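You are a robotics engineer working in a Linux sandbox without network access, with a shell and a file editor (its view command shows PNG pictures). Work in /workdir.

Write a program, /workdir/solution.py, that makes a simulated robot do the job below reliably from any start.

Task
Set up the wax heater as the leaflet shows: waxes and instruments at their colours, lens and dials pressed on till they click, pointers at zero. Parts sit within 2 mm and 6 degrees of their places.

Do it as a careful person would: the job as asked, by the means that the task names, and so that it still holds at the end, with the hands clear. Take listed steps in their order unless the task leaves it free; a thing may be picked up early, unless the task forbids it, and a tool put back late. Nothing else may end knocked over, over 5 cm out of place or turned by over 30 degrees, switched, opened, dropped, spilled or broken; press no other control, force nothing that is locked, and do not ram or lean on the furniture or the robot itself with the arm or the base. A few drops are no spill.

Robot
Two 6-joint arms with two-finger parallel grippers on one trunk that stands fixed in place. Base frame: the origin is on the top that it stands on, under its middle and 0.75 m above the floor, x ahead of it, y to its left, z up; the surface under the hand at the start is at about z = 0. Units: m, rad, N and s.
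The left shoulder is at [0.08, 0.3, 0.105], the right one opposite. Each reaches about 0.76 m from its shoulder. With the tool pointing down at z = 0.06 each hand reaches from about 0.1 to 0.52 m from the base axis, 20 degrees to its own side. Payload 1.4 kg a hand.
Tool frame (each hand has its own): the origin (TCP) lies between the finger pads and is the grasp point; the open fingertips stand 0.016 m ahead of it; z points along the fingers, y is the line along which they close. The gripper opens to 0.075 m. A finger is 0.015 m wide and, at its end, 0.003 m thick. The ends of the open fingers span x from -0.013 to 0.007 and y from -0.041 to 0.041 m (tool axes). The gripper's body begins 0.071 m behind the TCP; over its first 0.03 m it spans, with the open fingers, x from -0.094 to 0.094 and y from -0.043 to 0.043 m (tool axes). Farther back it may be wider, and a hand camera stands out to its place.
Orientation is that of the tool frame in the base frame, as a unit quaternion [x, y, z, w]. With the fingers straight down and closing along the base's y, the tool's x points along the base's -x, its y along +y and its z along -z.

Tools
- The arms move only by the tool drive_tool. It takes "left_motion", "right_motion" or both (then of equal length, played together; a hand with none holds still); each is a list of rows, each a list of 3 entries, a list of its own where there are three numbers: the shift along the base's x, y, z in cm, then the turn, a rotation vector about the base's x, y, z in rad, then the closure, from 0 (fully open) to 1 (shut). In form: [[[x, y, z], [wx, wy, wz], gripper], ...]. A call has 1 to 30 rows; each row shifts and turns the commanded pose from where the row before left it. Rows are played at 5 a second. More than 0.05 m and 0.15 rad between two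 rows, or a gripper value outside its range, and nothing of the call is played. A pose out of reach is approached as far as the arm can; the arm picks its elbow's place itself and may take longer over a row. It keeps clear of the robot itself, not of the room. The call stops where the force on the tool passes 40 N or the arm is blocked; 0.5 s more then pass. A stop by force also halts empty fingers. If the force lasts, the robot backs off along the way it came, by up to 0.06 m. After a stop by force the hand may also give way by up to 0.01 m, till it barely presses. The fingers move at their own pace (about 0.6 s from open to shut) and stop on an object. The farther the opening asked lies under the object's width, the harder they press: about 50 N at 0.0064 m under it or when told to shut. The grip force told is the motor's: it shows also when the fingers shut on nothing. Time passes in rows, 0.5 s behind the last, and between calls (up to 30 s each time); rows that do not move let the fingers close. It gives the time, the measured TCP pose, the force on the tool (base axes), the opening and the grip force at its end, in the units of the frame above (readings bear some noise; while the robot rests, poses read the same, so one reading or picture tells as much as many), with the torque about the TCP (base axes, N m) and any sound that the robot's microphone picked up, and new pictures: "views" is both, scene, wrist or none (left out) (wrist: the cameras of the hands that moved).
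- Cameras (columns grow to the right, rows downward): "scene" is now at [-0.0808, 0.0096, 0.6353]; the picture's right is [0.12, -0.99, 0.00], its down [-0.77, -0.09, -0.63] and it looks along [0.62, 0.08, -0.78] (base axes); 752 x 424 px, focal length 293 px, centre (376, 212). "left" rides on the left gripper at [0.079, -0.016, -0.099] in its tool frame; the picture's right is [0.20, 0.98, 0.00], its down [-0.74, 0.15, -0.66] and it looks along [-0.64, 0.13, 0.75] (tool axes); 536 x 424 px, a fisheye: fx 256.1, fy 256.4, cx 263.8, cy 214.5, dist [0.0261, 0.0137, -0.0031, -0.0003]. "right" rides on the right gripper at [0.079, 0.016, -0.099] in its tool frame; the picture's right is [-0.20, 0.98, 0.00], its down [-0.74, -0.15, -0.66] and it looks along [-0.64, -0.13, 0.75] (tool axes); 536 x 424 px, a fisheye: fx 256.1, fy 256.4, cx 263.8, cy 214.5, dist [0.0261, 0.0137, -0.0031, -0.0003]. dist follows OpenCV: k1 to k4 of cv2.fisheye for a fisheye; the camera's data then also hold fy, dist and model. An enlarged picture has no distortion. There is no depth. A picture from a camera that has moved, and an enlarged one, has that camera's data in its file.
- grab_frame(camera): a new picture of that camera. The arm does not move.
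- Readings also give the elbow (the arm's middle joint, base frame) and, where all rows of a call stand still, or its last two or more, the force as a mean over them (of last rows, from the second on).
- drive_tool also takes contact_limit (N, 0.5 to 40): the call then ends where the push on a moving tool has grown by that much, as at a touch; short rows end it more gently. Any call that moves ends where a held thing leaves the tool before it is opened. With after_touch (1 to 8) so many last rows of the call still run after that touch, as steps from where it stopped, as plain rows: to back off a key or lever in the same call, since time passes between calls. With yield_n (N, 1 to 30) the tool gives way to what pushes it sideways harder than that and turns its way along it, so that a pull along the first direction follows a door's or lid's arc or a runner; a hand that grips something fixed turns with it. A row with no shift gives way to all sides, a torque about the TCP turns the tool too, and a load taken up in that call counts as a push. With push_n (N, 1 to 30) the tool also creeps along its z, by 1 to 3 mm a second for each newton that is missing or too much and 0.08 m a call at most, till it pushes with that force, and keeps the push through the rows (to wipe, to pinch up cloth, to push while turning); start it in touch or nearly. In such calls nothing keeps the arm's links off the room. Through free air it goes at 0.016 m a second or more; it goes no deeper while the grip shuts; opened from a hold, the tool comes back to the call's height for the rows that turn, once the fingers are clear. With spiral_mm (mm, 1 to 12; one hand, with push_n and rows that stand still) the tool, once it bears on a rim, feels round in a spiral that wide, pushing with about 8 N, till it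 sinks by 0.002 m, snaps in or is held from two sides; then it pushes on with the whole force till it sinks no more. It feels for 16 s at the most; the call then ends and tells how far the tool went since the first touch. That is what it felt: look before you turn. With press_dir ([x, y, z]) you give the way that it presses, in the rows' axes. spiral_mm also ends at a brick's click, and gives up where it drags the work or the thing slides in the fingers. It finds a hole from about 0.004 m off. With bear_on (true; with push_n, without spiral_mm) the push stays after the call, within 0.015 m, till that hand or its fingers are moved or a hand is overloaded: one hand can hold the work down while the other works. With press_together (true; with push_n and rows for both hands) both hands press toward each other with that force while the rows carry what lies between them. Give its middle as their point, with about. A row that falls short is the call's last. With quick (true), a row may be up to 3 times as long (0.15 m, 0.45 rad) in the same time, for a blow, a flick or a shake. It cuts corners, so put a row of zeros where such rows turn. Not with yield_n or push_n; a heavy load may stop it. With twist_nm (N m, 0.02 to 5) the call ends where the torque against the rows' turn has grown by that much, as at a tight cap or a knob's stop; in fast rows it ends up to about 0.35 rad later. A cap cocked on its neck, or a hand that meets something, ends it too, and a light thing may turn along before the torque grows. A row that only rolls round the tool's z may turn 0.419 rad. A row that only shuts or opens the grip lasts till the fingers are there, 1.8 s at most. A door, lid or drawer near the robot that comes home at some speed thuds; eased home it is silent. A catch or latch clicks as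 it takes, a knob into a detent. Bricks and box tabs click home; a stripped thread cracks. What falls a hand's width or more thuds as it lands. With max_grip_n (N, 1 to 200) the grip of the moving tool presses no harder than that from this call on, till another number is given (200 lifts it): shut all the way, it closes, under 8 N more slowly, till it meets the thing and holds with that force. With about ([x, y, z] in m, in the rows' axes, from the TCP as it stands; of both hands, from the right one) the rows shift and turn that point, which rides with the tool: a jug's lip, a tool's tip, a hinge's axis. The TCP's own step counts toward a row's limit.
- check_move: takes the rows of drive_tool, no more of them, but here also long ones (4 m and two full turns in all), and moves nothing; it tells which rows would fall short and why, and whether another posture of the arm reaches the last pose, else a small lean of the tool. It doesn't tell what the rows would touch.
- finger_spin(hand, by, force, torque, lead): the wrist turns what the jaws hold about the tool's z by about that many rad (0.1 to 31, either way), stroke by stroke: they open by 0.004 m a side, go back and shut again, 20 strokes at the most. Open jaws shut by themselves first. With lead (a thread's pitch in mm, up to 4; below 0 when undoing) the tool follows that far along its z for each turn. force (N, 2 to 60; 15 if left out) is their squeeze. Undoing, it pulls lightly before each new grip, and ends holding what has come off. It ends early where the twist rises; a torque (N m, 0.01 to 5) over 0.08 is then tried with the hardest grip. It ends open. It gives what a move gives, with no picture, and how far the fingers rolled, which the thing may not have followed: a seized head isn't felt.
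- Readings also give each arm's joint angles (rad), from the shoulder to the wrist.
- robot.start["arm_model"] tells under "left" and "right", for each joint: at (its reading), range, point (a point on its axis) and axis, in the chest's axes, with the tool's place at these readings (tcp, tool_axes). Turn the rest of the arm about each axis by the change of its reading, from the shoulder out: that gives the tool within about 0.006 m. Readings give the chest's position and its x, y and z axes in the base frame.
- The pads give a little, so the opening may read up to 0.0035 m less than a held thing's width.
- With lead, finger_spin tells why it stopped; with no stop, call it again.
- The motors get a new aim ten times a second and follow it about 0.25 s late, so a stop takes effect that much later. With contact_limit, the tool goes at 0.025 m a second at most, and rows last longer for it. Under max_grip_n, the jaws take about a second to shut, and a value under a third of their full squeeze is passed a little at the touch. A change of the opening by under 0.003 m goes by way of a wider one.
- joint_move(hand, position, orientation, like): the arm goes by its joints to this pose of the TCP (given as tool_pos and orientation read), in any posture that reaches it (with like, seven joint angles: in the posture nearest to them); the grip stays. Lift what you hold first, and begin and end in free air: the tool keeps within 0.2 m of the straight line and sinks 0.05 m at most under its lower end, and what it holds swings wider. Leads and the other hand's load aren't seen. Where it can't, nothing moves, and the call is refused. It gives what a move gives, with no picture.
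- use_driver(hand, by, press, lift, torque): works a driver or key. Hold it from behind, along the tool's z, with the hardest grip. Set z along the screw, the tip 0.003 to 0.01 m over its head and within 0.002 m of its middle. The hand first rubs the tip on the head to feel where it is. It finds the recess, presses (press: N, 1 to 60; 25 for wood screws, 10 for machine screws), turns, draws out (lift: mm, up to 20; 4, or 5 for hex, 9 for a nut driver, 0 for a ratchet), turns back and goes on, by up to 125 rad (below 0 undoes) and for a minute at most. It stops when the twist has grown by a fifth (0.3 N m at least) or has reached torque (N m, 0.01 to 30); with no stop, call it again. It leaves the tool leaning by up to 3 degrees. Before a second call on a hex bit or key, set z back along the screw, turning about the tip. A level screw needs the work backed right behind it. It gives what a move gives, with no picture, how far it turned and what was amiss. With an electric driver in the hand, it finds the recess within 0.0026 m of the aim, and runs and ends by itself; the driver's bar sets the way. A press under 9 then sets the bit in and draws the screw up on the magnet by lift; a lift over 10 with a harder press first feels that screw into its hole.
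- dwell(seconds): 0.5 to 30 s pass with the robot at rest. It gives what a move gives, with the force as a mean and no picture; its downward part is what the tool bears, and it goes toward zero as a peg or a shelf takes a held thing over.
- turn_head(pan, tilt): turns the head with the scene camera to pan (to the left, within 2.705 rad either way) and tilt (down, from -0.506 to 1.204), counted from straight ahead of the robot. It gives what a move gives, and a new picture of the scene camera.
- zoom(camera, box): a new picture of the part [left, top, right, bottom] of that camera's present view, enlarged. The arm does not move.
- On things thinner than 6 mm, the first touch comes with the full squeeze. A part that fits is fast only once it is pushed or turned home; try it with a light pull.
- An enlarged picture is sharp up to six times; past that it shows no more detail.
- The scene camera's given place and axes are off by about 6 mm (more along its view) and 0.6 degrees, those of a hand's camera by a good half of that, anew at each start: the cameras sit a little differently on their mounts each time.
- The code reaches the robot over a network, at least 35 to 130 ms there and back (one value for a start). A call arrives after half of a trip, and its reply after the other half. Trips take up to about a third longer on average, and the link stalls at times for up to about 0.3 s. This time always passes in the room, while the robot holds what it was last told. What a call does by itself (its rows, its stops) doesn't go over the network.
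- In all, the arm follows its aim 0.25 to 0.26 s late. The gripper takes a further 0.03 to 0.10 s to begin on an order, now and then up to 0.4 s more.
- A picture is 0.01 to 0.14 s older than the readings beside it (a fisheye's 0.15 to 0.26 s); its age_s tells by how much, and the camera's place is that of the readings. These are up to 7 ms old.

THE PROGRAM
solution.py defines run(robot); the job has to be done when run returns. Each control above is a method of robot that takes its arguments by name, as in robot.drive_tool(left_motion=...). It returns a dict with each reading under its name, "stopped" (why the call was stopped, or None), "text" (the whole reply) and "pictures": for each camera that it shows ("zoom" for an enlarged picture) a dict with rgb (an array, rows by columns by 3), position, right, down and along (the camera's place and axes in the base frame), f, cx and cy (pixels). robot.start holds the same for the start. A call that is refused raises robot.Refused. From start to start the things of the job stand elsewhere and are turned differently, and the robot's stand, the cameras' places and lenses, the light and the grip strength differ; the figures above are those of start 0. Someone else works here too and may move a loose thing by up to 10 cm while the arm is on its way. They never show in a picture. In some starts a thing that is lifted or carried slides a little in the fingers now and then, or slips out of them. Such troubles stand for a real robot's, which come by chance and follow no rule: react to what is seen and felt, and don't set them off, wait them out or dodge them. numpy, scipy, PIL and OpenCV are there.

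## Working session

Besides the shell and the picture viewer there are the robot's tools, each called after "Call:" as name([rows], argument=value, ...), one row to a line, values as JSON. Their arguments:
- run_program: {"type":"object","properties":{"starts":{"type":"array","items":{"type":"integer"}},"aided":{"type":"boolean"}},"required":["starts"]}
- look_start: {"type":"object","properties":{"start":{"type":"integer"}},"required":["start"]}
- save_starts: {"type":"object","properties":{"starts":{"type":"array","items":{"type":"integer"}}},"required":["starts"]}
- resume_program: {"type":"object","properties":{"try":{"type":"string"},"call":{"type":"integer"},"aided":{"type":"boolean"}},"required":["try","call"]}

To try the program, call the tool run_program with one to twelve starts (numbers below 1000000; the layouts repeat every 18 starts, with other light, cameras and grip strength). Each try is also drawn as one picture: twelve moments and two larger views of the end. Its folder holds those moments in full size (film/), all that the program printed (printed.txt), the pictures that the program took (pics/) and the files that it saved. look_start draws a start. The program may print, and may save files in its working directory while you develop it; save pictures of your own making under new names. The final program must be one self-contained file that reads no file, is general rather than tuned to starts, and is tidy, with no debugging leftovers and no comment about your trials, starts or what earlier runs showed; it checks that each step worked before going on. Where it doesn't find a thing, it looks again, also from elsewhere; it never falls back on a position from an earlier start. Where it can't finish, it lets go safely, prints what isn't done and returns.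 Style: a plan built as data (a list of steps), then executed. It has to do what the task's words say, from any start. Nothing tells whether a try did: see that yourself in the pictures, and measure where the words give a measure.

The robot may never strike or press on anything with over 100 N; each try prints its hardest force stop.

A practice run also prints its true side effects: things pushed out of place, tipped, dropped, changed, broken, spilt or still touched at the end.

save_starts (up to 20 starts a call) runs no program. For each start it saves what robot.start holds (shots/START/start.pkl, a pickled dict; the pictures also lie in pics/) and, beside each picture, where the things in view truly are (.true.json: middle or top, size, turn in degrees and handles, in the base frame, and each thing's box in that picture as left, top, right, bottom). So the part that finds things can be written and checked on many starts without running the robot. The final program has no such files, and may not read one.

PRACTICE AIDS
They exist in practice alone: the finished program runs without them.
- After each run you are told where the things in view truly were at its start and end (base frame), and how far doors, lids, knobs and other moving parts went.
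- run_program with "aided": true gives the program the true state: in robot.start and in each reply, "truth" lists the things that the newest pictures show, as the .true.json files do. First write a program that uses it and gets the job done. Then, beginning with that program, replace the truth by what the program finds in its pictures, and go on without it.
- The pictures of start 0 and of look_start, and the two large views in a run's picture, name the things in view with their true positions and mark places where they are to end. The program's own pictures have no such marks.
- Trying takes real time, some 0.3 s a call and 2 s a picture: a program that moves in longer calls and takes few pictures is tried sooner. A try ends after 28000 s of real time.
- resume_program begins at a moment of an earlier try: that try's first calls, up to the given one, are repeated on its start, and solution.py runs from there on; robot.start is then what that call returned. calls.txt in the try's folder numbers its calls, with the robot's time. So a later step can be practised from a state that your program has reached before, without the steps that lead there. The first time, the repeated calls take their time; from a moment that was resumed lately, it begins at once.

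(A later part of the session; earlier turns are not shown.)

```bash
cd /workdir; cat src/job.py src/motion.py
```

```text
# ---------------------------------------------------------------- the job
class Step:
    """One part to its seat, in the heater's axes. entry: how far above the seat it first meets anything;
    drop: how far above the seat it is let go; click: whether it is pressed home."""

    def __init__(self, name, kind, seat, entry, drop=0.0, click=False):
        self.name, self.kind, self.seat, self.entry, self.drop, self.click = name, kind, Pose(seat), entry, drop, click


def make_plan():
    floor = DECK - WELL_DEPTH
    wells = list(zip(WAXES, WELL_X, PLUGS))
    return ([Step(f'pot in the {c} well', POT, (x, WELL_Y, floor), WELL_DEPTH) for c, x, _ in wells]
            + [Step(f'{c} wax in its pot', plug, (x, WELL_Y, floor + 0.004), 0.034, drop=0.018) for c, x, plug in wells]
            + [Step(f'lid on the {c} wax', LID, (x, WELL_Y, floor + 0.032), 0.006) for c, x, _ in wells]
            + [Step('lens on the lamp', LENS, STUB, 0.006, click=True)]
            + [Step(f'{side} dial at zero', DIAL, shaft, 0.009, click=True) for side, shaft in zip(('left', 'right'), SHAFTS)]
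            + [Step('stand in its frame', STAND, (0, FRAME_Y, DECK), 0.005)]
            + [Step(f'{k.colour} instrument in its ring', k, (x, FRAME_Y, DECK + 0.006), 0.024) for k, x in zip(INSTRUMENTS, RING_X)])


NUDGES = np.array([(0, 0, 0), (1.3, 0, 0), (-1.3, 0, 0), (0, 1.3, 0), (0, -1.3, 0), (2.6, 0, 0), (-2.6, 0, 0)]) / 1000
MOST_CARRIES = 10


class Job(Watcher):
    """Carries out a plan. is_stale: whether something is no longer where it was last seen."""
    is_stale = False

    def choose(self, step, parts):
        """The easiest move that brings one of these parts toward the step's seat."""
        seat = self.room.heater @ step.seat
        parts = sorted(parts, key=lambda p: np.linalg.norm(p.middle - seat.p) + (p.score < SURE))
        best = None
        for may_relay in (False, True):
            for part in parts:
                if best is None or best.cost > (8 if may_relay else 5):
                    move = plan_move(self.arms, self.room, part, seat, step.drop, may_relay, self.allows)
                    best = move if move and (best is None or move.cost < best.cost) else best
        if best is None:
            raise Trouble('no way to reach it')
        say(' move', best.arm.hand, best.cost, 'last' if best.is_last else 'relay', best.part.pose.p * 1000,
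            [int(np.degrees(np.arccos(min(1, -(T @ best.hold.inv).up[2])))) for T in (best.part.pose, best.goal)])
        return best

    def approach(self, step):
        """Takes a hand over a part for the step, till its camera shows the part where the move expects it; gives the move."""
        room, kind = self.room, step.kind
        move = self.choose(step, [p for p in room.loose if p.kind is kind])
        part = move.part
        for _ in range(6):
            arm, before = move.arm, part.pose
            self.hover(arm, part.pose @ move.hold.inv, rise_of(kind))
            if not 0.025 < arm.reading('grip_width') - move.width < 0.035:
                self.open_to(arm, move.width + 0.03)
            is_above = self.locate(arm, part)
            if not (is_above or self.locate(self.look_at(part.middle, [arm], 0.5), part)):
                room.loose.remove(part)
                room.ghosts.append(part)
                self.lose(part.middle)
                raise Trouble(f'no {kind.name} where it was seen')
            tool = part.pose @ move.hold.inv
            shift = np.linalg.norm(part.middle - before @ kind.middle) + 0.04 * np.linalg.norm(part.pose.minus(before)[3:])
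            if shift > 0.012 or np.isinf(efforts(arm, stack([tool]), move.width, room.solids(part), give=0.001)[0]) or not self.allows(arm, tool):
                move = self.choose(step, [part])
            elif shift < 0.006:
                if not is_above:
                    self.hover(arm, tool, rise_of(kind))
                return move
        raise Trouble(f'the {kind.name} does not stay in place')

    def pick(self, step):
        move, room, kind = self.approach(step), self.room, step.kind
        arm, part = move.arm, move.part
        tool = part.pose @ move.hold.inv
        ways = stack([raised(tool, h) for h in (0, 0.015, 0.03)])
        room_left = {gap: clearance(ways, hand_balls(arm.hand, move.width + 2 * gap), room.solids(part)).min() for gap in (0.015, 0.009, GAP)}
        gap = next(g for g, left in room_left.items() if left > min(0.005, room_left[GAP] - 0.0003))
        if gap < 0.015:
            self.open_to(arm, move.width + 2 * gap)
        self.check(arm.follow(self.line(arm, raised(tool, rise_of(kind) - 0.015))))
        self.settle(arm, tool)
        move.hold = arm.tool().inv @ part.pose
        move.hold.p[1] -= (move.hold @ kind.middle - tool.inv @ part.middle)[1]
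        self.open_to(arm, 0, FIRM_GRIP_FORCE if step.click else GRIP_FORCE)
        self.held, move.taken = move, move.hold
        say('  gripped', arm.reading('grip_width') * 1000, arm.reading('grip_force'))
        if not self.holds():
            self.held = None
            self.open_to(arm, max(move.width, arm.reading('grip_width')) + 2 * gap)
            raise Trouble(f'the {kind.name} is not in the hand')
        room.loose.remove(part)
        self.check(self.withdraw(arm))

    def aim(self, poses, slack=0.0):
        """Makes that one of these poses the held part's goal which is easiest to reach; tells whether there is one."""
        move = self.held
        tools = stack(poses) @ move.hold.inv
        cost = efforts(move.arm, tools, move.width, self.room.solids(), slack, 0.0015)
        cost += 3 * np.linalg.norm((tools.R - (move.goal @ move.hold.inv).R) / 2, axis=(1, 2))
        cost += 20 * np.linalg.norm(stack(poses).p - move.goal.p, axis=1)
        if np.isfinite(cost.min()):
            move.goal = poses[cost.argmin()]
        return np.isfinite(cost.min())

    def aim_at_seat(self, step, heater):
        seat, move = heater @ step.seat, self.held
        if step.kind in PLUGS and move.goal.up[2] < 0:
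            seat = seat @ Pose(Z * step.kind.height, rot(X * np.pi))
        if step.kind in (DIAL, STAND):
            return self.aim([seat])
        now = heading_of(seat.R.T @ move.goal.R)
        return self.aim([seat @ Pose(Z * 0, rot(Z * (now + a))) for a in np.arange(48) * np.pi / 24], step.drop and step.entry - 0.01)

    def let_go(self):
        move, self.held = self.held, None
        move.arm.follow([move.arm.motors()], pace=0.01)
        self.open_to(move.arm, move.width + 0.008)
        self.withdraw(move.arm, rise_of(move.part.kind))

    def set_down(self):
        """Sets the held part down on the table: at its goal if that is one, else wherever there is room."""
        move, room = self.held, self.room
        arm, kind = move.arm, move.part.kind
        if move.is_last or not self.aim([move.goal], 0.002):
            now = arm.tool() @ move.hold
            axes = [rot(Z * a) @ kind.settled(now.R) for a in np.arange(12) * np.pi / 6]
            if not self.aim([kind.resting(spot, R, room.level(spot)) for spot in free_spots(room, move.part, now.p * [1, 1, 0]) for R in axes], 0.002):
                raise Trouble('no room to set it down')
        self.hover(arm, move.goal @ move.hold.inv, 0.03)
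        self.see_hold()
        self.check(arm.follow(self.line(arm, (move.goal @ move.hold.inv).moved(-Z * 0.004)), pace=0.012))
        middle = arm.tool() @ move.hold @ kind.middle
        self.let_go()
        if kind in INSTRUMENTS and move.goal.up[2] > 0.5:
            self.lose(middle)
        else:
            room.loose.append(Part(kind, kind.resting(middle, kind.settled(move.goal.R), room.level(middle))))

    def insert(self, step):
        """Lowers the held part from just above its entry; tells whether it went home."""
        move = self.held
        arm = move.arm

        def height():
            say('  down', (arm.tool() @ move.hold).minus(move.goal) * 1000, arm.reading('wrist_force'), self.link.heard)
            return (arm.tool() @ move.hold).minus(move.goal)[2]

        self.link.heard = ''
        self.shift(arm, -Z * (height() - step.entry + 0.009))
        if step.click:
            left = height()
            home = arm.solve(arm.tool().moved(-Z * min(left, 0.002)))
            for force in (6, 10, 15, 22) if left < step.entry - 0.0015 else (6,):
                if 'snap' not in self.link.heard:
                    self.check(arm.follow([arm.pushing(home, move.goal.p, -Z * force)], pace=0.008))
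                    height()
            return 'snap' in self.link.heard
        left = height()
        if step.entry > 0.01 and left < step.entry - 0.0025:
            self.shift(arm, -Z * (left - (step.drop or -0.003)))
            left = height()
        return left < (step.entry - 0.007 if step.drop else 0.003)

    def put(self, step):
        """Brings the held part to the step's seat; tells whether it was let go there."""
        move, room = self.held, self.room
        arm = move.arm

        def over(lift, nudge=Z * 0):
            tool = move.goal @ move.hold.inv
            return tool.moved(Z * (step.entry + lift) + flat(tool).R @ nudge)

        def is_aimed():
            heater, _ = self.see_heater(arm, move.goal.p * [1, 1, 0] + Z * DECK)
            keep('aim', arm.hand, list(STOCK).index(step.kind), heater, arm.tool() @ move.hold)
            return self.aim_at_seat(step, heater)

        if not self.aim_at_seat(step, room.heater):
            return False
        for nudge in NUDGES:
            for _ in range(3):
                self.hover(arm, over(0), 0.025)
                self.see_hold()
                if not is_aimed():
                    return False
                if np.linalg.norm(over(0).minus(arm.tool()) * [1, 1, 0, 0.05, 0.05, 0.05]) < 0.01:
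                    break
            self.settle(arm, over(0.006, nudge), 0.002)
            if not is_aimed():
                return False
            self.settle(arm, over(0.003, nudge), 0.0007)
            if self.insert(step):
                self.let_go()
                room.done.append(step)
                self.review([step], arm)
                return True
            self.check(arm.follow([arm.motors()] + self.line(arm, over(0.012)), pace=0.01))
        return False

    def lose(self, point):
        self.loss, self.is_stale = point, True

    def recover(self):
        """Brings the hand into free air. A part that has left it is lost; one that has turned in it is to be set down."""
        arm = self.busy
        if arm is None:
            return
        if self.held and not self.holds():
            if arm.reading('grip_width') > 0.005:
                self.held.width, self.held.is_last = arm.reading('grip_width') + 0.001, False
                self.held.goal = arm.tool() @ self.held.hold
            else:
                self.held = None
                self.lose(arm.tool().p)
        if clearance(stack([arm.tool()]), hand_balls(arm.hand, 0.04), self.room.solids())[0] < 0.025:
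            self.withdraw(arm)

    def on_show(self):
        """The steps done whose parts are not under a lid."""
        lids = [step.seat.p for step in self.room.done if step.kind is LID]
        return [s for s in self.room.done if s.kind is LID or not any(np.allclose(s.seat.p[:2], lid[:2]) for lid in lids)]

    def take_stock(self, plan, kind):
        """Looks for all that is not in its place, a part of this kind first of all: it may have fallen into a seat."""
        self.is_stale = False
        self.survey()
        if self.loss is not None and np.linalg.norm((self.loss - self.room.heater.p)[:2]) < 0.17:
            open_seats = [s for s in plan if s.kind is kind and not s.click and s not in self.room.done and self.room.missing()[kind] > 0]
            if open_seats or self.on_show():
                self.review(self.on_show() + open_seats)
        self.sweep(STOCK)

    def carry(self, plan, step):
        """Brings a part for the step to its seat, or a stage nearer."""
        if self.held and self.held.part.kind is not step.kind:
            return self.set_down()
        if not self.held and (self.is_stale or not any(p.kind is step.kind for p in self.room.loose)):
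            return self.take_stock(plan, step.kind)
        if not self.held:
            self.pick(step)
        if not (self.held.is_last and self.put(step)):
            self.set_down()

    def work(self, plan):
        """Does the first step that is not done, again and again, till a last look finds all in place."""
        carries = {step: 0 for step in plan + [None]}
        while True:
            step = next((step for step in plan if step not in self.room.done), None)
            carries[step] += 1
            if carries[step] > MOST_CARRIES:
                raise Trouble(f'gave up on the {step.name}' if step else 'no last look at the heater')
            say('STEP', step and step.name, self.link.last['clock'])
            try:
                if step:
                    self.carry(plan, step)
                    continue
                self.review(self.on_show())
                if len(self.room.done) == len(plan):
                    return
            except Trouble as trouble:
                say('TROUBLE', trouble)
                self.recover()

    def finish(self):
        """Sets down what is held and draws the hands back."""
        for _ in range(3):
            try:
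                if self.held:
                    self.set_down()
                return self.park()
            except Trouble:
                self.recover()


def run(robot):
    job, plan = Job(robot), make_plan()
    try:
        job.start_up()
        job.work(plan)
    except (Trouble, robot.Refused) as trouble:
        print('Stopped:', trouble)
    job.finish()
    left = [step.name for step in plan if step not in job.room.done]
    print('Not done: ' + ', '.join(left) if left else 'The wax heater is set up.')


# ---------------------------------------------------------------- moving
class Trouble(Exception):
    """Something went otherwise than planned."""


SHAKE = np.outer([20, -17, 14, -11, 9, -7, 5, 0], [1, 1, -1, 1, 1, 1]) / 1000
GRIP_FORCE, FIRM_GRIP_FORCE = 22, 45


class Mover:
    """Moves one arm at a time; the other waits, drawn back. held: the move whose part is in the hand."""

    def __init__(self, robot):
        self.link = Link(robot)
        self.arms = [Arm(self.link, hand) for hand in SIDE]
        self.room = Room()
        self.busy, self.held = None, None

    @staticmethod
    def parked(arm):
        return ik(arm.hand, polar(arm.hand, 0.2, 0, 0.5, np.pi / 2))

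    @staticmethod
    def check(stopped):
        if stopped:
            raise Trouble(stopped)

    def use(self, arm):
        if self.busy not in (None, arm):
            self.park()
        self.busy = arm

    def travel(self, arm, goal):
        """Takes the arm through free air to these motor angles."""
        self.use(arm)
        balls = hand_balls(arm.hand, arm.reading('grip_width'))
        if self.held:
            balls = np.vstack([balls, np.pad(self.held.hold @ self.held.part.kind.hull[::3], ((0, 0), (0, 1)))])
        self.check(arm.follow(route(arm, goal, balls, self.room.solids())))

    def hover(self, arm, tool, height):
        """Takes the tool to that height above a pose, or as near to it as the arm reaches."""
        goals = arm.solve(stack([raised(tool, height * share) for share in (1, 0.8, 0.6)]))
        if joint_margin(goals).max() < 0:
            raise Trouble('out of reach')
        self.travel(arm, goals[np.argmax(joint_margin(goals) >= 0)])

    def park(self):
        if self.busy:
            self.travel(self.busy, self.parked(self.busy))
        self.busy = None

    def allows(self, arm, tool):
        """Whether the robot lets the arm come down on a tool pose so near to itself."""
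        ways = stack([raised(tool, h) for h in (RISE, 0.02, -0.002)])
        if clearance(ways, hand_balls(arm.hand, 0.05), BASES + [POST], 0.06, False).min() >= 0.06:
            return True
        self.use(arm)
        return arm.reaches(ways)

    @staticmethod
    def line(arm, tool):
        """Motor angles along the straight way from the present command to a tool pose."""
        start = arm.tool(arm.command)
        d = tool.minus(start)
        n = 1 + int(np.linalg.norm(d[:3]) / 0.02)
        path = arm.solve(stack([start.moved(d[:3] * k / n, d[3:] * k / n) for k in range(1, n + 1)]))
        if joint_margin(path).min() < -0.03:
            raise Trouble('out of reach')
        return list(path)

    def shift(self, arm, way, pace=0.008):
        self.check(arm.follow(self.line(arm, arm.tool(arm.command).moved(way)), pace))

    def settle(self, arm, tool, tolerance=0.001):
        """Goes straight to a tool pose. A fading shake at the end lets the joints slip through their friction."""
        path, trim, shake = self.line(arm, tool), np.zeros(6), SHAKE
        for _ in range(4):
            stopped = arm.follow(path[:-1] + list(path[-1] + trim + shake), pace=0.02)
            if stopped == 'out of reach':
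                shake = shake / 2
            else:
                self.check(stopped)
            miss = tool.minus(arm.tool())[:3]
            say('  settle', miss * 1000)
            if np.linalg.norm(miss * [1, 1, 0.5]) < 0.004 or arm.rests < 3:
                arm.rest()
            if np.linalg.norm(miss * [1, 1, 0.6]) < tolerance:
                return
            path, trim = path[-1:], trim + np.clip(0.5 * (path[-1] - arm.motors()), -0.005, 0.005) * (arm.rests > 3)
        if np.linalg.norm(miss) > 0.005:
            raise Trouble('the hand is held up')

    @staticmethod
    def open_to(arm, opening, force=GRIP_FORCE):
        arm.closure = float(np.clip(1 - opening / OPENING, 0, 1))
        arm.follow([arm.motors(arm.command)], max_grip_n=force)

    def withdraw(self, arm, height=RISE):
        """Lifts the hand straight up, as far as it can."""
        for share in (1, 0.8, 0.6, 0.3):
            goal = raised(arm.tool(), height * share)
            if joint_margin(arm.solve(goal)) > 0 and joint_margin(arm.solve(arm.tool(arm.command))) > -0.03:
                return arm.follow(self.line(arm, goal), pace=0.015)
        return arm.follow([arm.motors() - [0, 0.12, 0, 0, 0, 0]], pace=0.015)

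    def holds(self):
        """Whether the fingers' opening still tells of the part."""
        return self.held is not None and -0.005 < self.held.arm.reading('grip_width') - self.held.width < 0.004
```

```bash
cd /workdir; cat src/plan.py src/space.py
```

```text
# ---------------------------------------------------------------- planning
RISE, GAP, RELAY_COST = 0.05, 0.005, 5.0
LEANS = np.radians(np.arange(-170, 181, 10))
ACROSS_HEIGHT = rot(X * np.pi / 2)
# Holds: the point (x, z) of the part between the pads, how far behind the fingertips it lies and the width held, in mm; a cost.
# None: as deep as the table lets the fingertips go when the part lies on it.
HOLDS = {'pot': ((0, 34, 5, 36, 1.5), (0, 31.5, 5, 36, 0.5), (0, 31, 7, 36, 0.3), (0, 24, 8, 36, 0)),
         'plug': ((0, 23, 4.5, 27, 0.3), (0, 22, 4, 27, 0.3), (0, 21, 5, 27, 0.3), (0, 14, 7, 27, 0)),
         'lid': ((0, 16, 4.5, 14, 0), (0, 17.5, 4.5, 14, 0.5), (0, 19, 4.5, 14, 1.5), (0, 6.5, 4, 39, 4)),
         'lens': ((0, 6.5, 4, 16, 0), (0, 7.5, 4, 16, 1), (0, 8.5, 4, 16, 2.5)),
         'dial': ((0, 8, 5, 25, 0), (0, 10, 5, 25, 0.6), (0, 12, 5, 25, 2)),
         'stand': ((0, 18, 8, 22, 0), (0, 23, 6, 22, 0.6), (18, 18, 8, 22, 0.6), (-18, 18, 8, 22, 0.6), (40, 16, 8, 22, 2), (-40, 16, 8, 22, 2),
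                   (18, 14, 7, 28, 0.6), (-18, 14, 7, 28, 0.6), (40, 14, 7, 30, 1), (-40, 14, 7, 30, 1)),
         'instrument': ((0, 44, 10, 9, 0.3), (0, 52, 10, 9, 0), (0, 62, 10, 9, 0.3), (0, 50, None, 9, 3))}


def tightness(gap):
    return np.where(gap > 0.0008, 6 * np.exp(-np.maximum(gap, 0) / 0.002), np.inf)


def way_out(tools):
    """The direction in which the hand leaves a grasp: upward, but square to the line on which it closes."""
    way = Z - tools.R[..., 1] * tools.R[..., 2, 1:2]
    return way / np.linalg.norm(way, axis=-1, keepdims=True)


def raised(tools, height):
    return Pose(tools.p + way_out(tools) * height, tools.R)


class Grips:
    """The ways to hold a kind of part: tool poses in the part's axes, by hold, lean and spin.
    An instrument is held so that the hand's camera does not see it end on."""

    def __init__(self, kind):
        spins = np.arange(24) * np.pi / 12 if kind.is_round else (0, np.pi)
        axes = np.array([[tool_axes(spin, lean) for spin in spins] for lean in LEANS])
        tools, costs = [], []
        for x, z, bite, width, cost in HOLDS[kind.name]:
            R = ACROSS_HEIGHT @ axes if kind is STAND and width > 22 else axes
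            if bite is None:
                steep = np.abs(np.sin(LEANS))[:, None, None]
                bite, cost = (3.1 - 6 * np.sqrt(1 - steep ** 2)) / np.maximum(steep, 0.6), np.where(steep[..., 0] > 0.6, cost, np.inf)
            tools.append(Pose(np.array([x, 0, z]) / 1000 - R[..., 2] * (TIP - bite / 1000), R))
            balls = hand_balls('left', width / 1000 + 0.02)
            points = tools[-1] @ balls[:, :3]
            costs.append(cost + tightness(np.min([(s.distance(points) - balls[:, 3]).min(-1) for s in kind.pieces], 0)))
        self.tools, self.cost = stack(tools), np.array(costs)
        if kind in INSTRUMENTS:
            self.cost += np.interp(np.degrees(LEANS), (-20, 0, 10, 20), (7, 1.5, 0.5, 0))[:, None]
        if kind in PLUGS:
            flipped = Pose(Z * kind.height, rot(X * np.pi)) @ self.tools
            self.tools = Pose(np.concatenate([self.tools.p, flipped.p], 2), np.concatenate([self.tools.R, flipped.R], 2))
            self.cost = np.tile(self.cost, 2)
        self.width = np.array([hold[3] / 1000 for hold in HOLDS[kind.name]])


GRIPS = functools.lru_cache(None)(Grips)


def rise_of(kind):
    """How far the hand must rise from a grasp to be clear of the part."""
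    return 0.08 if kind in INSTRUMENTS else RISE


def efforts(arm, tools, width, solids, slack=0.0, give=0.0):
    """How awkward it is to come down on each of these tool poses and leave again.
    The last slack metres are not gone; give is by how much a way may be tighter than usual."""
    cost = np.full(len(tools.p), np.inf)
    down, roll = -tools.up[:, 2], tools.R[:, 2, 1]
    rows = np.flatnonzero((down > 0.45 - 40 * give) & (np.abs(roll) < 0.6))
    margin = np.minimum(*(joint_margin(arm.solve(raised(tools[rows], h))) for h in (slack, slack + RISE)))
    rows, margin = (a[margin > 0.05 - 20 * give] for a in (rows, margin))
    cost[rows] = (np.arccos(np.minimum(down[rows], 1)) / 0.55) ** 2 + (roll[rows] / 0.5) ** 2 + 6 * np.exp(-margin / 0.08)
    balls = hand_balls(arm.hand, width + 2 * GAP)
    for height, spare in ((0, 0), (0.02, 0.001), (RISE, 0.006))[:3 if solids else 1]:
        cost[rows] += tightness(clearance(raised(tools[rows], slack + height), balls, solids, 0.02) - spare + give)
        rows = rows[np.isfinite(cost[rows])]
    return cost


def effort_table(arms, kind, pose, solids, slack=0.0):
    """The efforts of all grips of a part at pose, by arm, hold, lean and spin."""
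    grips = GRIPS(kind)
    table = np.full((len(arms), *grips.cost.shape), np.inf)
    for width in set(grips.width):
        chosen = (grips.width == width)[:, None, None] & np.isfinite(grips.cost) & (grips.tools.up @ pose.R[2] < -0.45)
        for i, arm in enumerate(arms):
            table[i][chosen] = efforts(arm, pose @ grips.tools[chosen], width, solids, slack)
    return table


def free_spots(room, part, near):
    """Level places with room around them, for setting a part down."""
    points = np.array([(x, y, 0.0) for x in np.arange(0.14, 0.47, 0.02) for y in np.arange(-0.56, 0.57, 0.02)])
    radius = part.kind.radius
    things = [s for s in room.solids(part) if s not in room.mats]
    free = np.min([s.distance(points + Z * 0.01) for s in things], 0) - radius
    even = np.min([np.abs(np.abs(m.pose.inv @ points)[:, :2].max(1) - m.half[0]) for m in room.mats], 0) > radius + 0.008
    merit = np.where(even & (free > 0.02), np.minimum(free, 0.07) - 0.15 * np.linalg.norm(points - near, axis=1), -np.inf)
    spots = []
    while np.isfinite(merit.max()) and len(spots) < 14:
        spots.append(points[merit.argmax()])
        merit[np.linalg.norm(points - spots[-1], axis=1) < 0.075] = -np.inf
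    return spots


def rests(room, part, near):
    """Poses in which a part could be set down on its way."""
    kind, turns = part.kind, [rot(Z * a) for a in np.arange(12) * np.pi / 6]
    attitudes = [] if kind in INSTRUMENTS else turns if kind in (DIAL, STAND) else turns[:1]
    if part.pose.up[2] < 0.7 or kind in INSTRUMENTS:
        tipped = [rot(Y * np.radians(a)) for a in kind.rests if a % 180] + [ACROSS_HEIGHT, ACROSS_HEIGHT.T] * (kind is STAND)
        attitudes = attitudes + [R @ T for R in turns for T in tipped]
    return [kind.resting(spot, R, room.level(spot)) for spot in free_spots(room, part, near) for R in attitudes]


class Move:
    """One carry of a part by one arm: hold is the part's pose in the tool, goal its pose where it is put.
    taken: the hold since the part was gripped or last slid."""

    def __init__(self, cost, arm, part, hold, width, goal, is_last):
        self.cost, self.arm, self.part, self.hold, self.width, self.goal, self.is_last = cost, arm, part, hold, width, goal, is_last
        self.taken = hold


def plan_move(arms, room, part, seat, slack, may_relay, allows):
    """The first move of the easiest way to bring part to seat, by way of rests on the table if need be; or None.
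    allows(arm, tool) has the last word on the grasp."""
    kind, solids, grips = part.kind, room.solids(part), GRIPS(part.kind)
    poses = [seat] + (rests(room, part, (part.pose.p + seat.p) * [0.3, 0.5, 0]) if may_relay else [])
    first = effort_table(arms, kind, part.pose, solids) + grips.cost
    tables = [effort_table(arms, kind, seat, solids, slack)] + [effort_table(arms, kind, pose, []) for pose in poses[1:]]
    checked, tips = {0}, ((0, 0.0), (1, 0.5), (-1, 0.5), (2, 1.5), (-2, 1.5))

    def any_spin(n):
        return kind is not STAND and (kind is not DIAL or poses[n].up[2] < 0.7)

    def reduced(n):
        return tables[n].min(3, keepdims=True) if any_spin(n) else tables[n]

    def put_cost(n):
        steady = n > 0 and (poses[n].up[2] > 0.9 or kind.is_round)
        return np.min([np.roll(reduced(n), -k, 2) + c for k, c in tips[:5 if steady else 1]], 0)

    shape = first.shape if kind in (DIAL, STAND) else (*first.shape[:3], 1)
    picks, puts = (np.array([np.broadcast_to(f(n), shape) for n in range(len(poses))], np.float32) for f in (reduced, put_cost))
    while True:
        left = np.where(np.arange(len(poses)), np.inf, 0.0)
        for _ in range(4):
            onward = (puts + left[:, None, None, None, None]).min(0)
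            totals = (picks + (onward + grips.cost[..., :shape[3]])).reshape(len(poses), -1)
            left[1:] = totals[1:].min(1) + RELAY_COST
        index = np.unravel_index((first + onward).argmin(), first.shape)
        cost = (first + onward)[index]
        if not np.isfinite(cost):
            return None
        path, at = [], (*index[:3], index[3] % shape[3])
        while len(path) < 5 and path[-1:] != [0]:
            path.append(int((puts[(slice(None), *at)] + left).argmin()))
            at = np.unravel_index(totals[path[-1]].argmin(), shape)
        if checked.issuperset(path):
            if allows(arms[index[0]], part.pose @ grips.tools[index[1:]]):
                break
            first[index[0], index[1], index[2], index[3]] = np.inf
            first[index[0], :, max(index[2] - 1, 0):index[2] + 2, max(index[3] - 1, 0):index[3] + 2] += 0.5
        for n in set(path) - checked:
            tables[n] = effort_table(arms, kind, poses[n], solids)
            picks[n], puts[n] = reduced(n), put_cost(n)
            checked.add(n)
    (a, h, lean, spin), n = index, path[0]
    lean_there = min(tips[:5 if n else 1], key=lambda t: np.broadcast_to(reduced(n), first.shape)[a, h, (lean + t[0]) % 36, spin] + t[1])[0]
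    lean_there = (lean + lean_there * (n > 0 and (poses[n].up[2] > 0.9 or kind.is_round))) % 36
    spin_there = tables[n][a, h, lean_there].argmin() if any_spin(n) else spin
    hold = grips.tools[h, lean, spin].inv
    goal = poses[n] @ grips.tools[h, lean_there, spin_there] @ hold
    if n:
        goal = kind.resting(goal @ kind.middle, goal.R, room.level(poses[n] @ kind.middle))
    return Move(cost, arms[a], part, hold, grips.width[h], goal, n == 0)


def route(arm, goal, balls, solids):
    """Motor angles that lead to goal (motor angles too) along the shortest way that keeps clear of the solids."""
    start = arm.motors()
    home = ik(arm.hand, Pose(foot(arm.hand) + [0.24, 0, 0.24], tool_axes(0, 0.5)))

    def vias(q):
        lifted = [q - [0, min(back, q[1] - LOW[1] - 0.1), 0, 0, 0, 0] for back in (0, 0.1, 0.22, 0.45)]
        return lifted + [q + t * (home - q) * [0, 1, 1, 1, 1, 0] for t in (0.3, 0.6, 1)]

    def length(path):
        return (np.abs(np.diff(path, axis=0)) @ [1, 1, 0.7, 0.2, 0.2, 0.1]).sum()

    best = (np.inf, None)
    for path in sorted(([start, a, b, goal] for a in vias(start) for b in vias(goal)), key=length):
        steps = [a + (b - a) * t for a, b in zip(path, path[1:]) for t in np.arange(0, 1, 1 / (1 + int(length([a, b]) / 0.04)))]
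        tools = stack([fk(arm.hand, q + arm.zero) for q in steps + [goal]])
        gap = clearance(tools, balls, solids)
        wanted = np.min([gap[i] + 0.25 * np.linalg.norm(tools.p - tools.p[i], axis=1) for i in (0, -1)], 0)
        best = min(best, ((np.minimum(wanted, 0.027) - gap).max(), path), key=lambda b: b[0])
        if best[0] < 0.002:
            break
    return [b for a, b in zip(best[1], best[1][1:]) if np.abs(a - b).max() > 1e-9] or [goal]


GAZE = unit((-0.36, 0, 0.93))


def polar(hand, radius, azimuth, height, tilt, spin=0.0):
    return Pose(foot(hand) + [radius * np.cos(azimuth), radius * np.sin(azimuth), height], tool_axes(azimuth, tilt) @ rot(-Z * spin))


@functools.lru_cache(None)
def stations(hand):
    """Tool poses in free air from which to look at the table."""
    return stack([polar(hand, r, -SIDE[hand] * a, h, tilt, spin) for r in (0.16, 0.23, 0.3, 0.37, 0.44) for a in np.arange(-2, 1.9, 0.15)
                  for h in (0.14, 0.21) for tilt in (-0.2, 0.1, 0.4) for spin in (0, -0.8, 0.8, -1.5, 1.5)])


def viewpoints(arm, point, room, most, slant=0.0):
    """The stations from which the arm's camera sees point best, at about that angle to the vertical, with their costs."""
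    tools = stations(arm.hand)
    eyes = (tools @ arm.mount).p
    far = np.linalg.norm(point - eyes, axis=1)
    sight = (point - eyes) / far[:, None]
    cost = (1 - (sight * (tools.R @ GAZE)).sum(1)) / 0.03 + np.abs(np.cos(slant) + sight[:, 2]) / 0.1 + ((far - 0.22) / 0.1) ** 2
    for solid in BASES + room.leaflet + [heater_body(room.heater)]:
        cost[solid.hides(point + Z * 0.01, eyes)] += 10
    rows = np.argsort(np.where(joint_margin(arm.solve(tools)) > 0.08, cost, np.inf))[:3 * most]
    rows = rows[clearance(tools[rows], hand_balls(arm.hand, OPENING), room.solids(), 0.04) > 0.03][:most]
    return tools[rows], cost[rows]


# ---------------------------------------------------------------- free space
def beam(a, b, half):
    along = unit(b - a)
    across = unit(np.cross(along, Z + 1e-3 * X))
    return Solid(Pose((a + b) / 2, np.column_stack([along, across, np.cross(along, across)])), (np.linalg.norm(b - a) / 2 + half, half, half))


def bones(hand, q):
    """An arm's bulk, without its base."""
    shoulder, elbow, wrist, centre, tcp, R = chain(hand, q)
    tool = Pose(tcp, R)
    return [beam(shoulder, elbow, 0.034), beam(elbow, wrist, 0.04), beam(wrist, centre, 0.036), Solid(Pose(elbow), (0.055,) * 3),
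            Solid(tool @ Pose((-0.04, 0, -0.06)), (0.06, 0.05, 0.08)), beam(tool @ (0, 0, -0.125), tool @ (0.095, -0.019 * SIDE[hand], -0.114), 0.022)]


BASES = [Solid(Pose(foot(hand) + Z * 0.06), (0.052, 0.052, 0.085), True) for hand in SIDE]
BASES += [Solid(Pose((0.015, 0, 0)), (0.052, 0.052, 0.05), True)]
POST = beam(np.array([0.015, 0, 0.05]), np.array([-0.2, 0, 0.6]), 0.02)
BASE_PLATES = [Solid(Pose(foot(hand)), (0.036, 0.1, 0.003)) for hand in SIDE]

FINGER = np.array([(x, y, z, r) for z, x0, x1, n, y, r in (
    (14.7, -4.7, 5.2, 3, 1.3, 1.3), (10, -8.3, 5, 4, 1.9, 1.9), (4, -13, 4.5, 4, 2.6, 2.5), (-3, -19, 4, 5, 3.4, 3), (-11, -26, 4, 5, 4.2, 3.6),
    (-20, -35, 3, 5, 6, 5.5), (-30, -44, 1, 5, 8.3, 7.5), (-41, -53, 0, 4, 11.3, 10), (-56, -86, -2, 6, 14, 13)) for x in np.linspace(x0, x1, n)]) / 1000
BODY = np.array([(x, y, -79, 19) for x in (-86, -58, -31, -3) for y in (-28, 0, 28)] + [(-44, 0, -110, 34), (-44, 0, -140, 36), (-44, 0, -180, 50)]
                + [(x, -0.2 * x, -120, 15) for x in (10, 35, 60)] + [(95, -19, -114, 22)]) / 1000


def hand_balls(hand, opening):
    """The gripper as balls in the tool's axes: rows of middle and radius."""
    finger = FINGER + [0, opening / 2, 0, 0]
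    return np.vstack([finger, finger * [1, -1, 1, 1], BODY * [1, SIDE[hand], 1, 1]])


def clearance(tools, balls, solids, most=0.03, table=True):
    """How far the balls stay from the solids and the table, at each of these tool poses."""
    points = tools @ balls[:, :3]
    least = np.minimum((points[..., 2] - balls[:, 3]).min(-1) + (not table), most)
    middle = balls[:, :3].mean(0)
    reach = (np.linalg.norm(balls[:, :3] - middle, axis=1) + balls[:, 3]).max() + most
    middles, low = (tools @ middle[None])[:, 0], (points[..., 2] - balls[:, 3]).min(0, initial=1.0)
    for solid in solids:
        rows = np.flatnonzero((solid.distance(middles) < reach) & (least > -0.003))
        used = np.flatnonzero(low < solid.corners()[:, 2].max() + most)
        if len(rows) and len(used):
            least[rows] = np.minimum(least[rows], (solid.distance(points[rows[:, None], used]) - balls[used, 3]).min(-1))
    return least


TRIM = [Solid(Pose((0, FRAME_Y, DECK)), (0.0586, 0.0157, 0.005)), Solid(Pose(STUB), (0.0045, 0.0045, 0.006), True)]
TRIM += [Solid(Pose(p), (0.003, 0.003, 0.009), True) for p in SHAFTS]


class Room:
    """What stands on the table. done: the steps whose parts sit on the heater; ghosts: finds that proved false."""

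    def __init__(self):
        self.heater, self.eye = None, None
        self.mats, self.sides, self.leaflet, self.holders = [], [], [], []
        self.loose, self.done, self.ghosts = [], [], []

    def level(self, point):
        """The height of what lies under a point."""
        under = [s for s in self.mats + BASE_PLATES + [heater_body(self.heater)] if s.distance(point * [1, 1, 0] + Z * 0.001) < 0]
        return max([s.pose.p[2] + s.half[2] for s in under], default=0.0)

    def fitted(self, heater, without=None):
        """The solids of the parts that sit on a heater at that pose."""
        return [s for step in self.done if step is not without for s in step.kind.solids(heater @ step.seat)]

    def heater_shape(self):
        return HeaterShape(self.fitted(Pose(Z * 0)))

    def unfitted(self):
        return {kind: n - sum(step.kind is kind for step in self.done) for kind, n in STOCK.items()}

    def missing(self):
        return {kind: n - sum(part.kind is kind for part in self.loose) for kind, n in self.unfitted().items()}

    def solids(self, without=None):
        heater = [heater_body(self.heater)] + [Solid(self.heater @ s.pose, s.half, s.is_round) for s in TRIM] + self.fitted(self.heater)
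        parts = [s for part in self.loose if part is not without for s in part.solids()]
        return BASES + BASE_PLATES + [POST] + self.mats + self.sides + self.leaflet + self.holders + heater + parts
```

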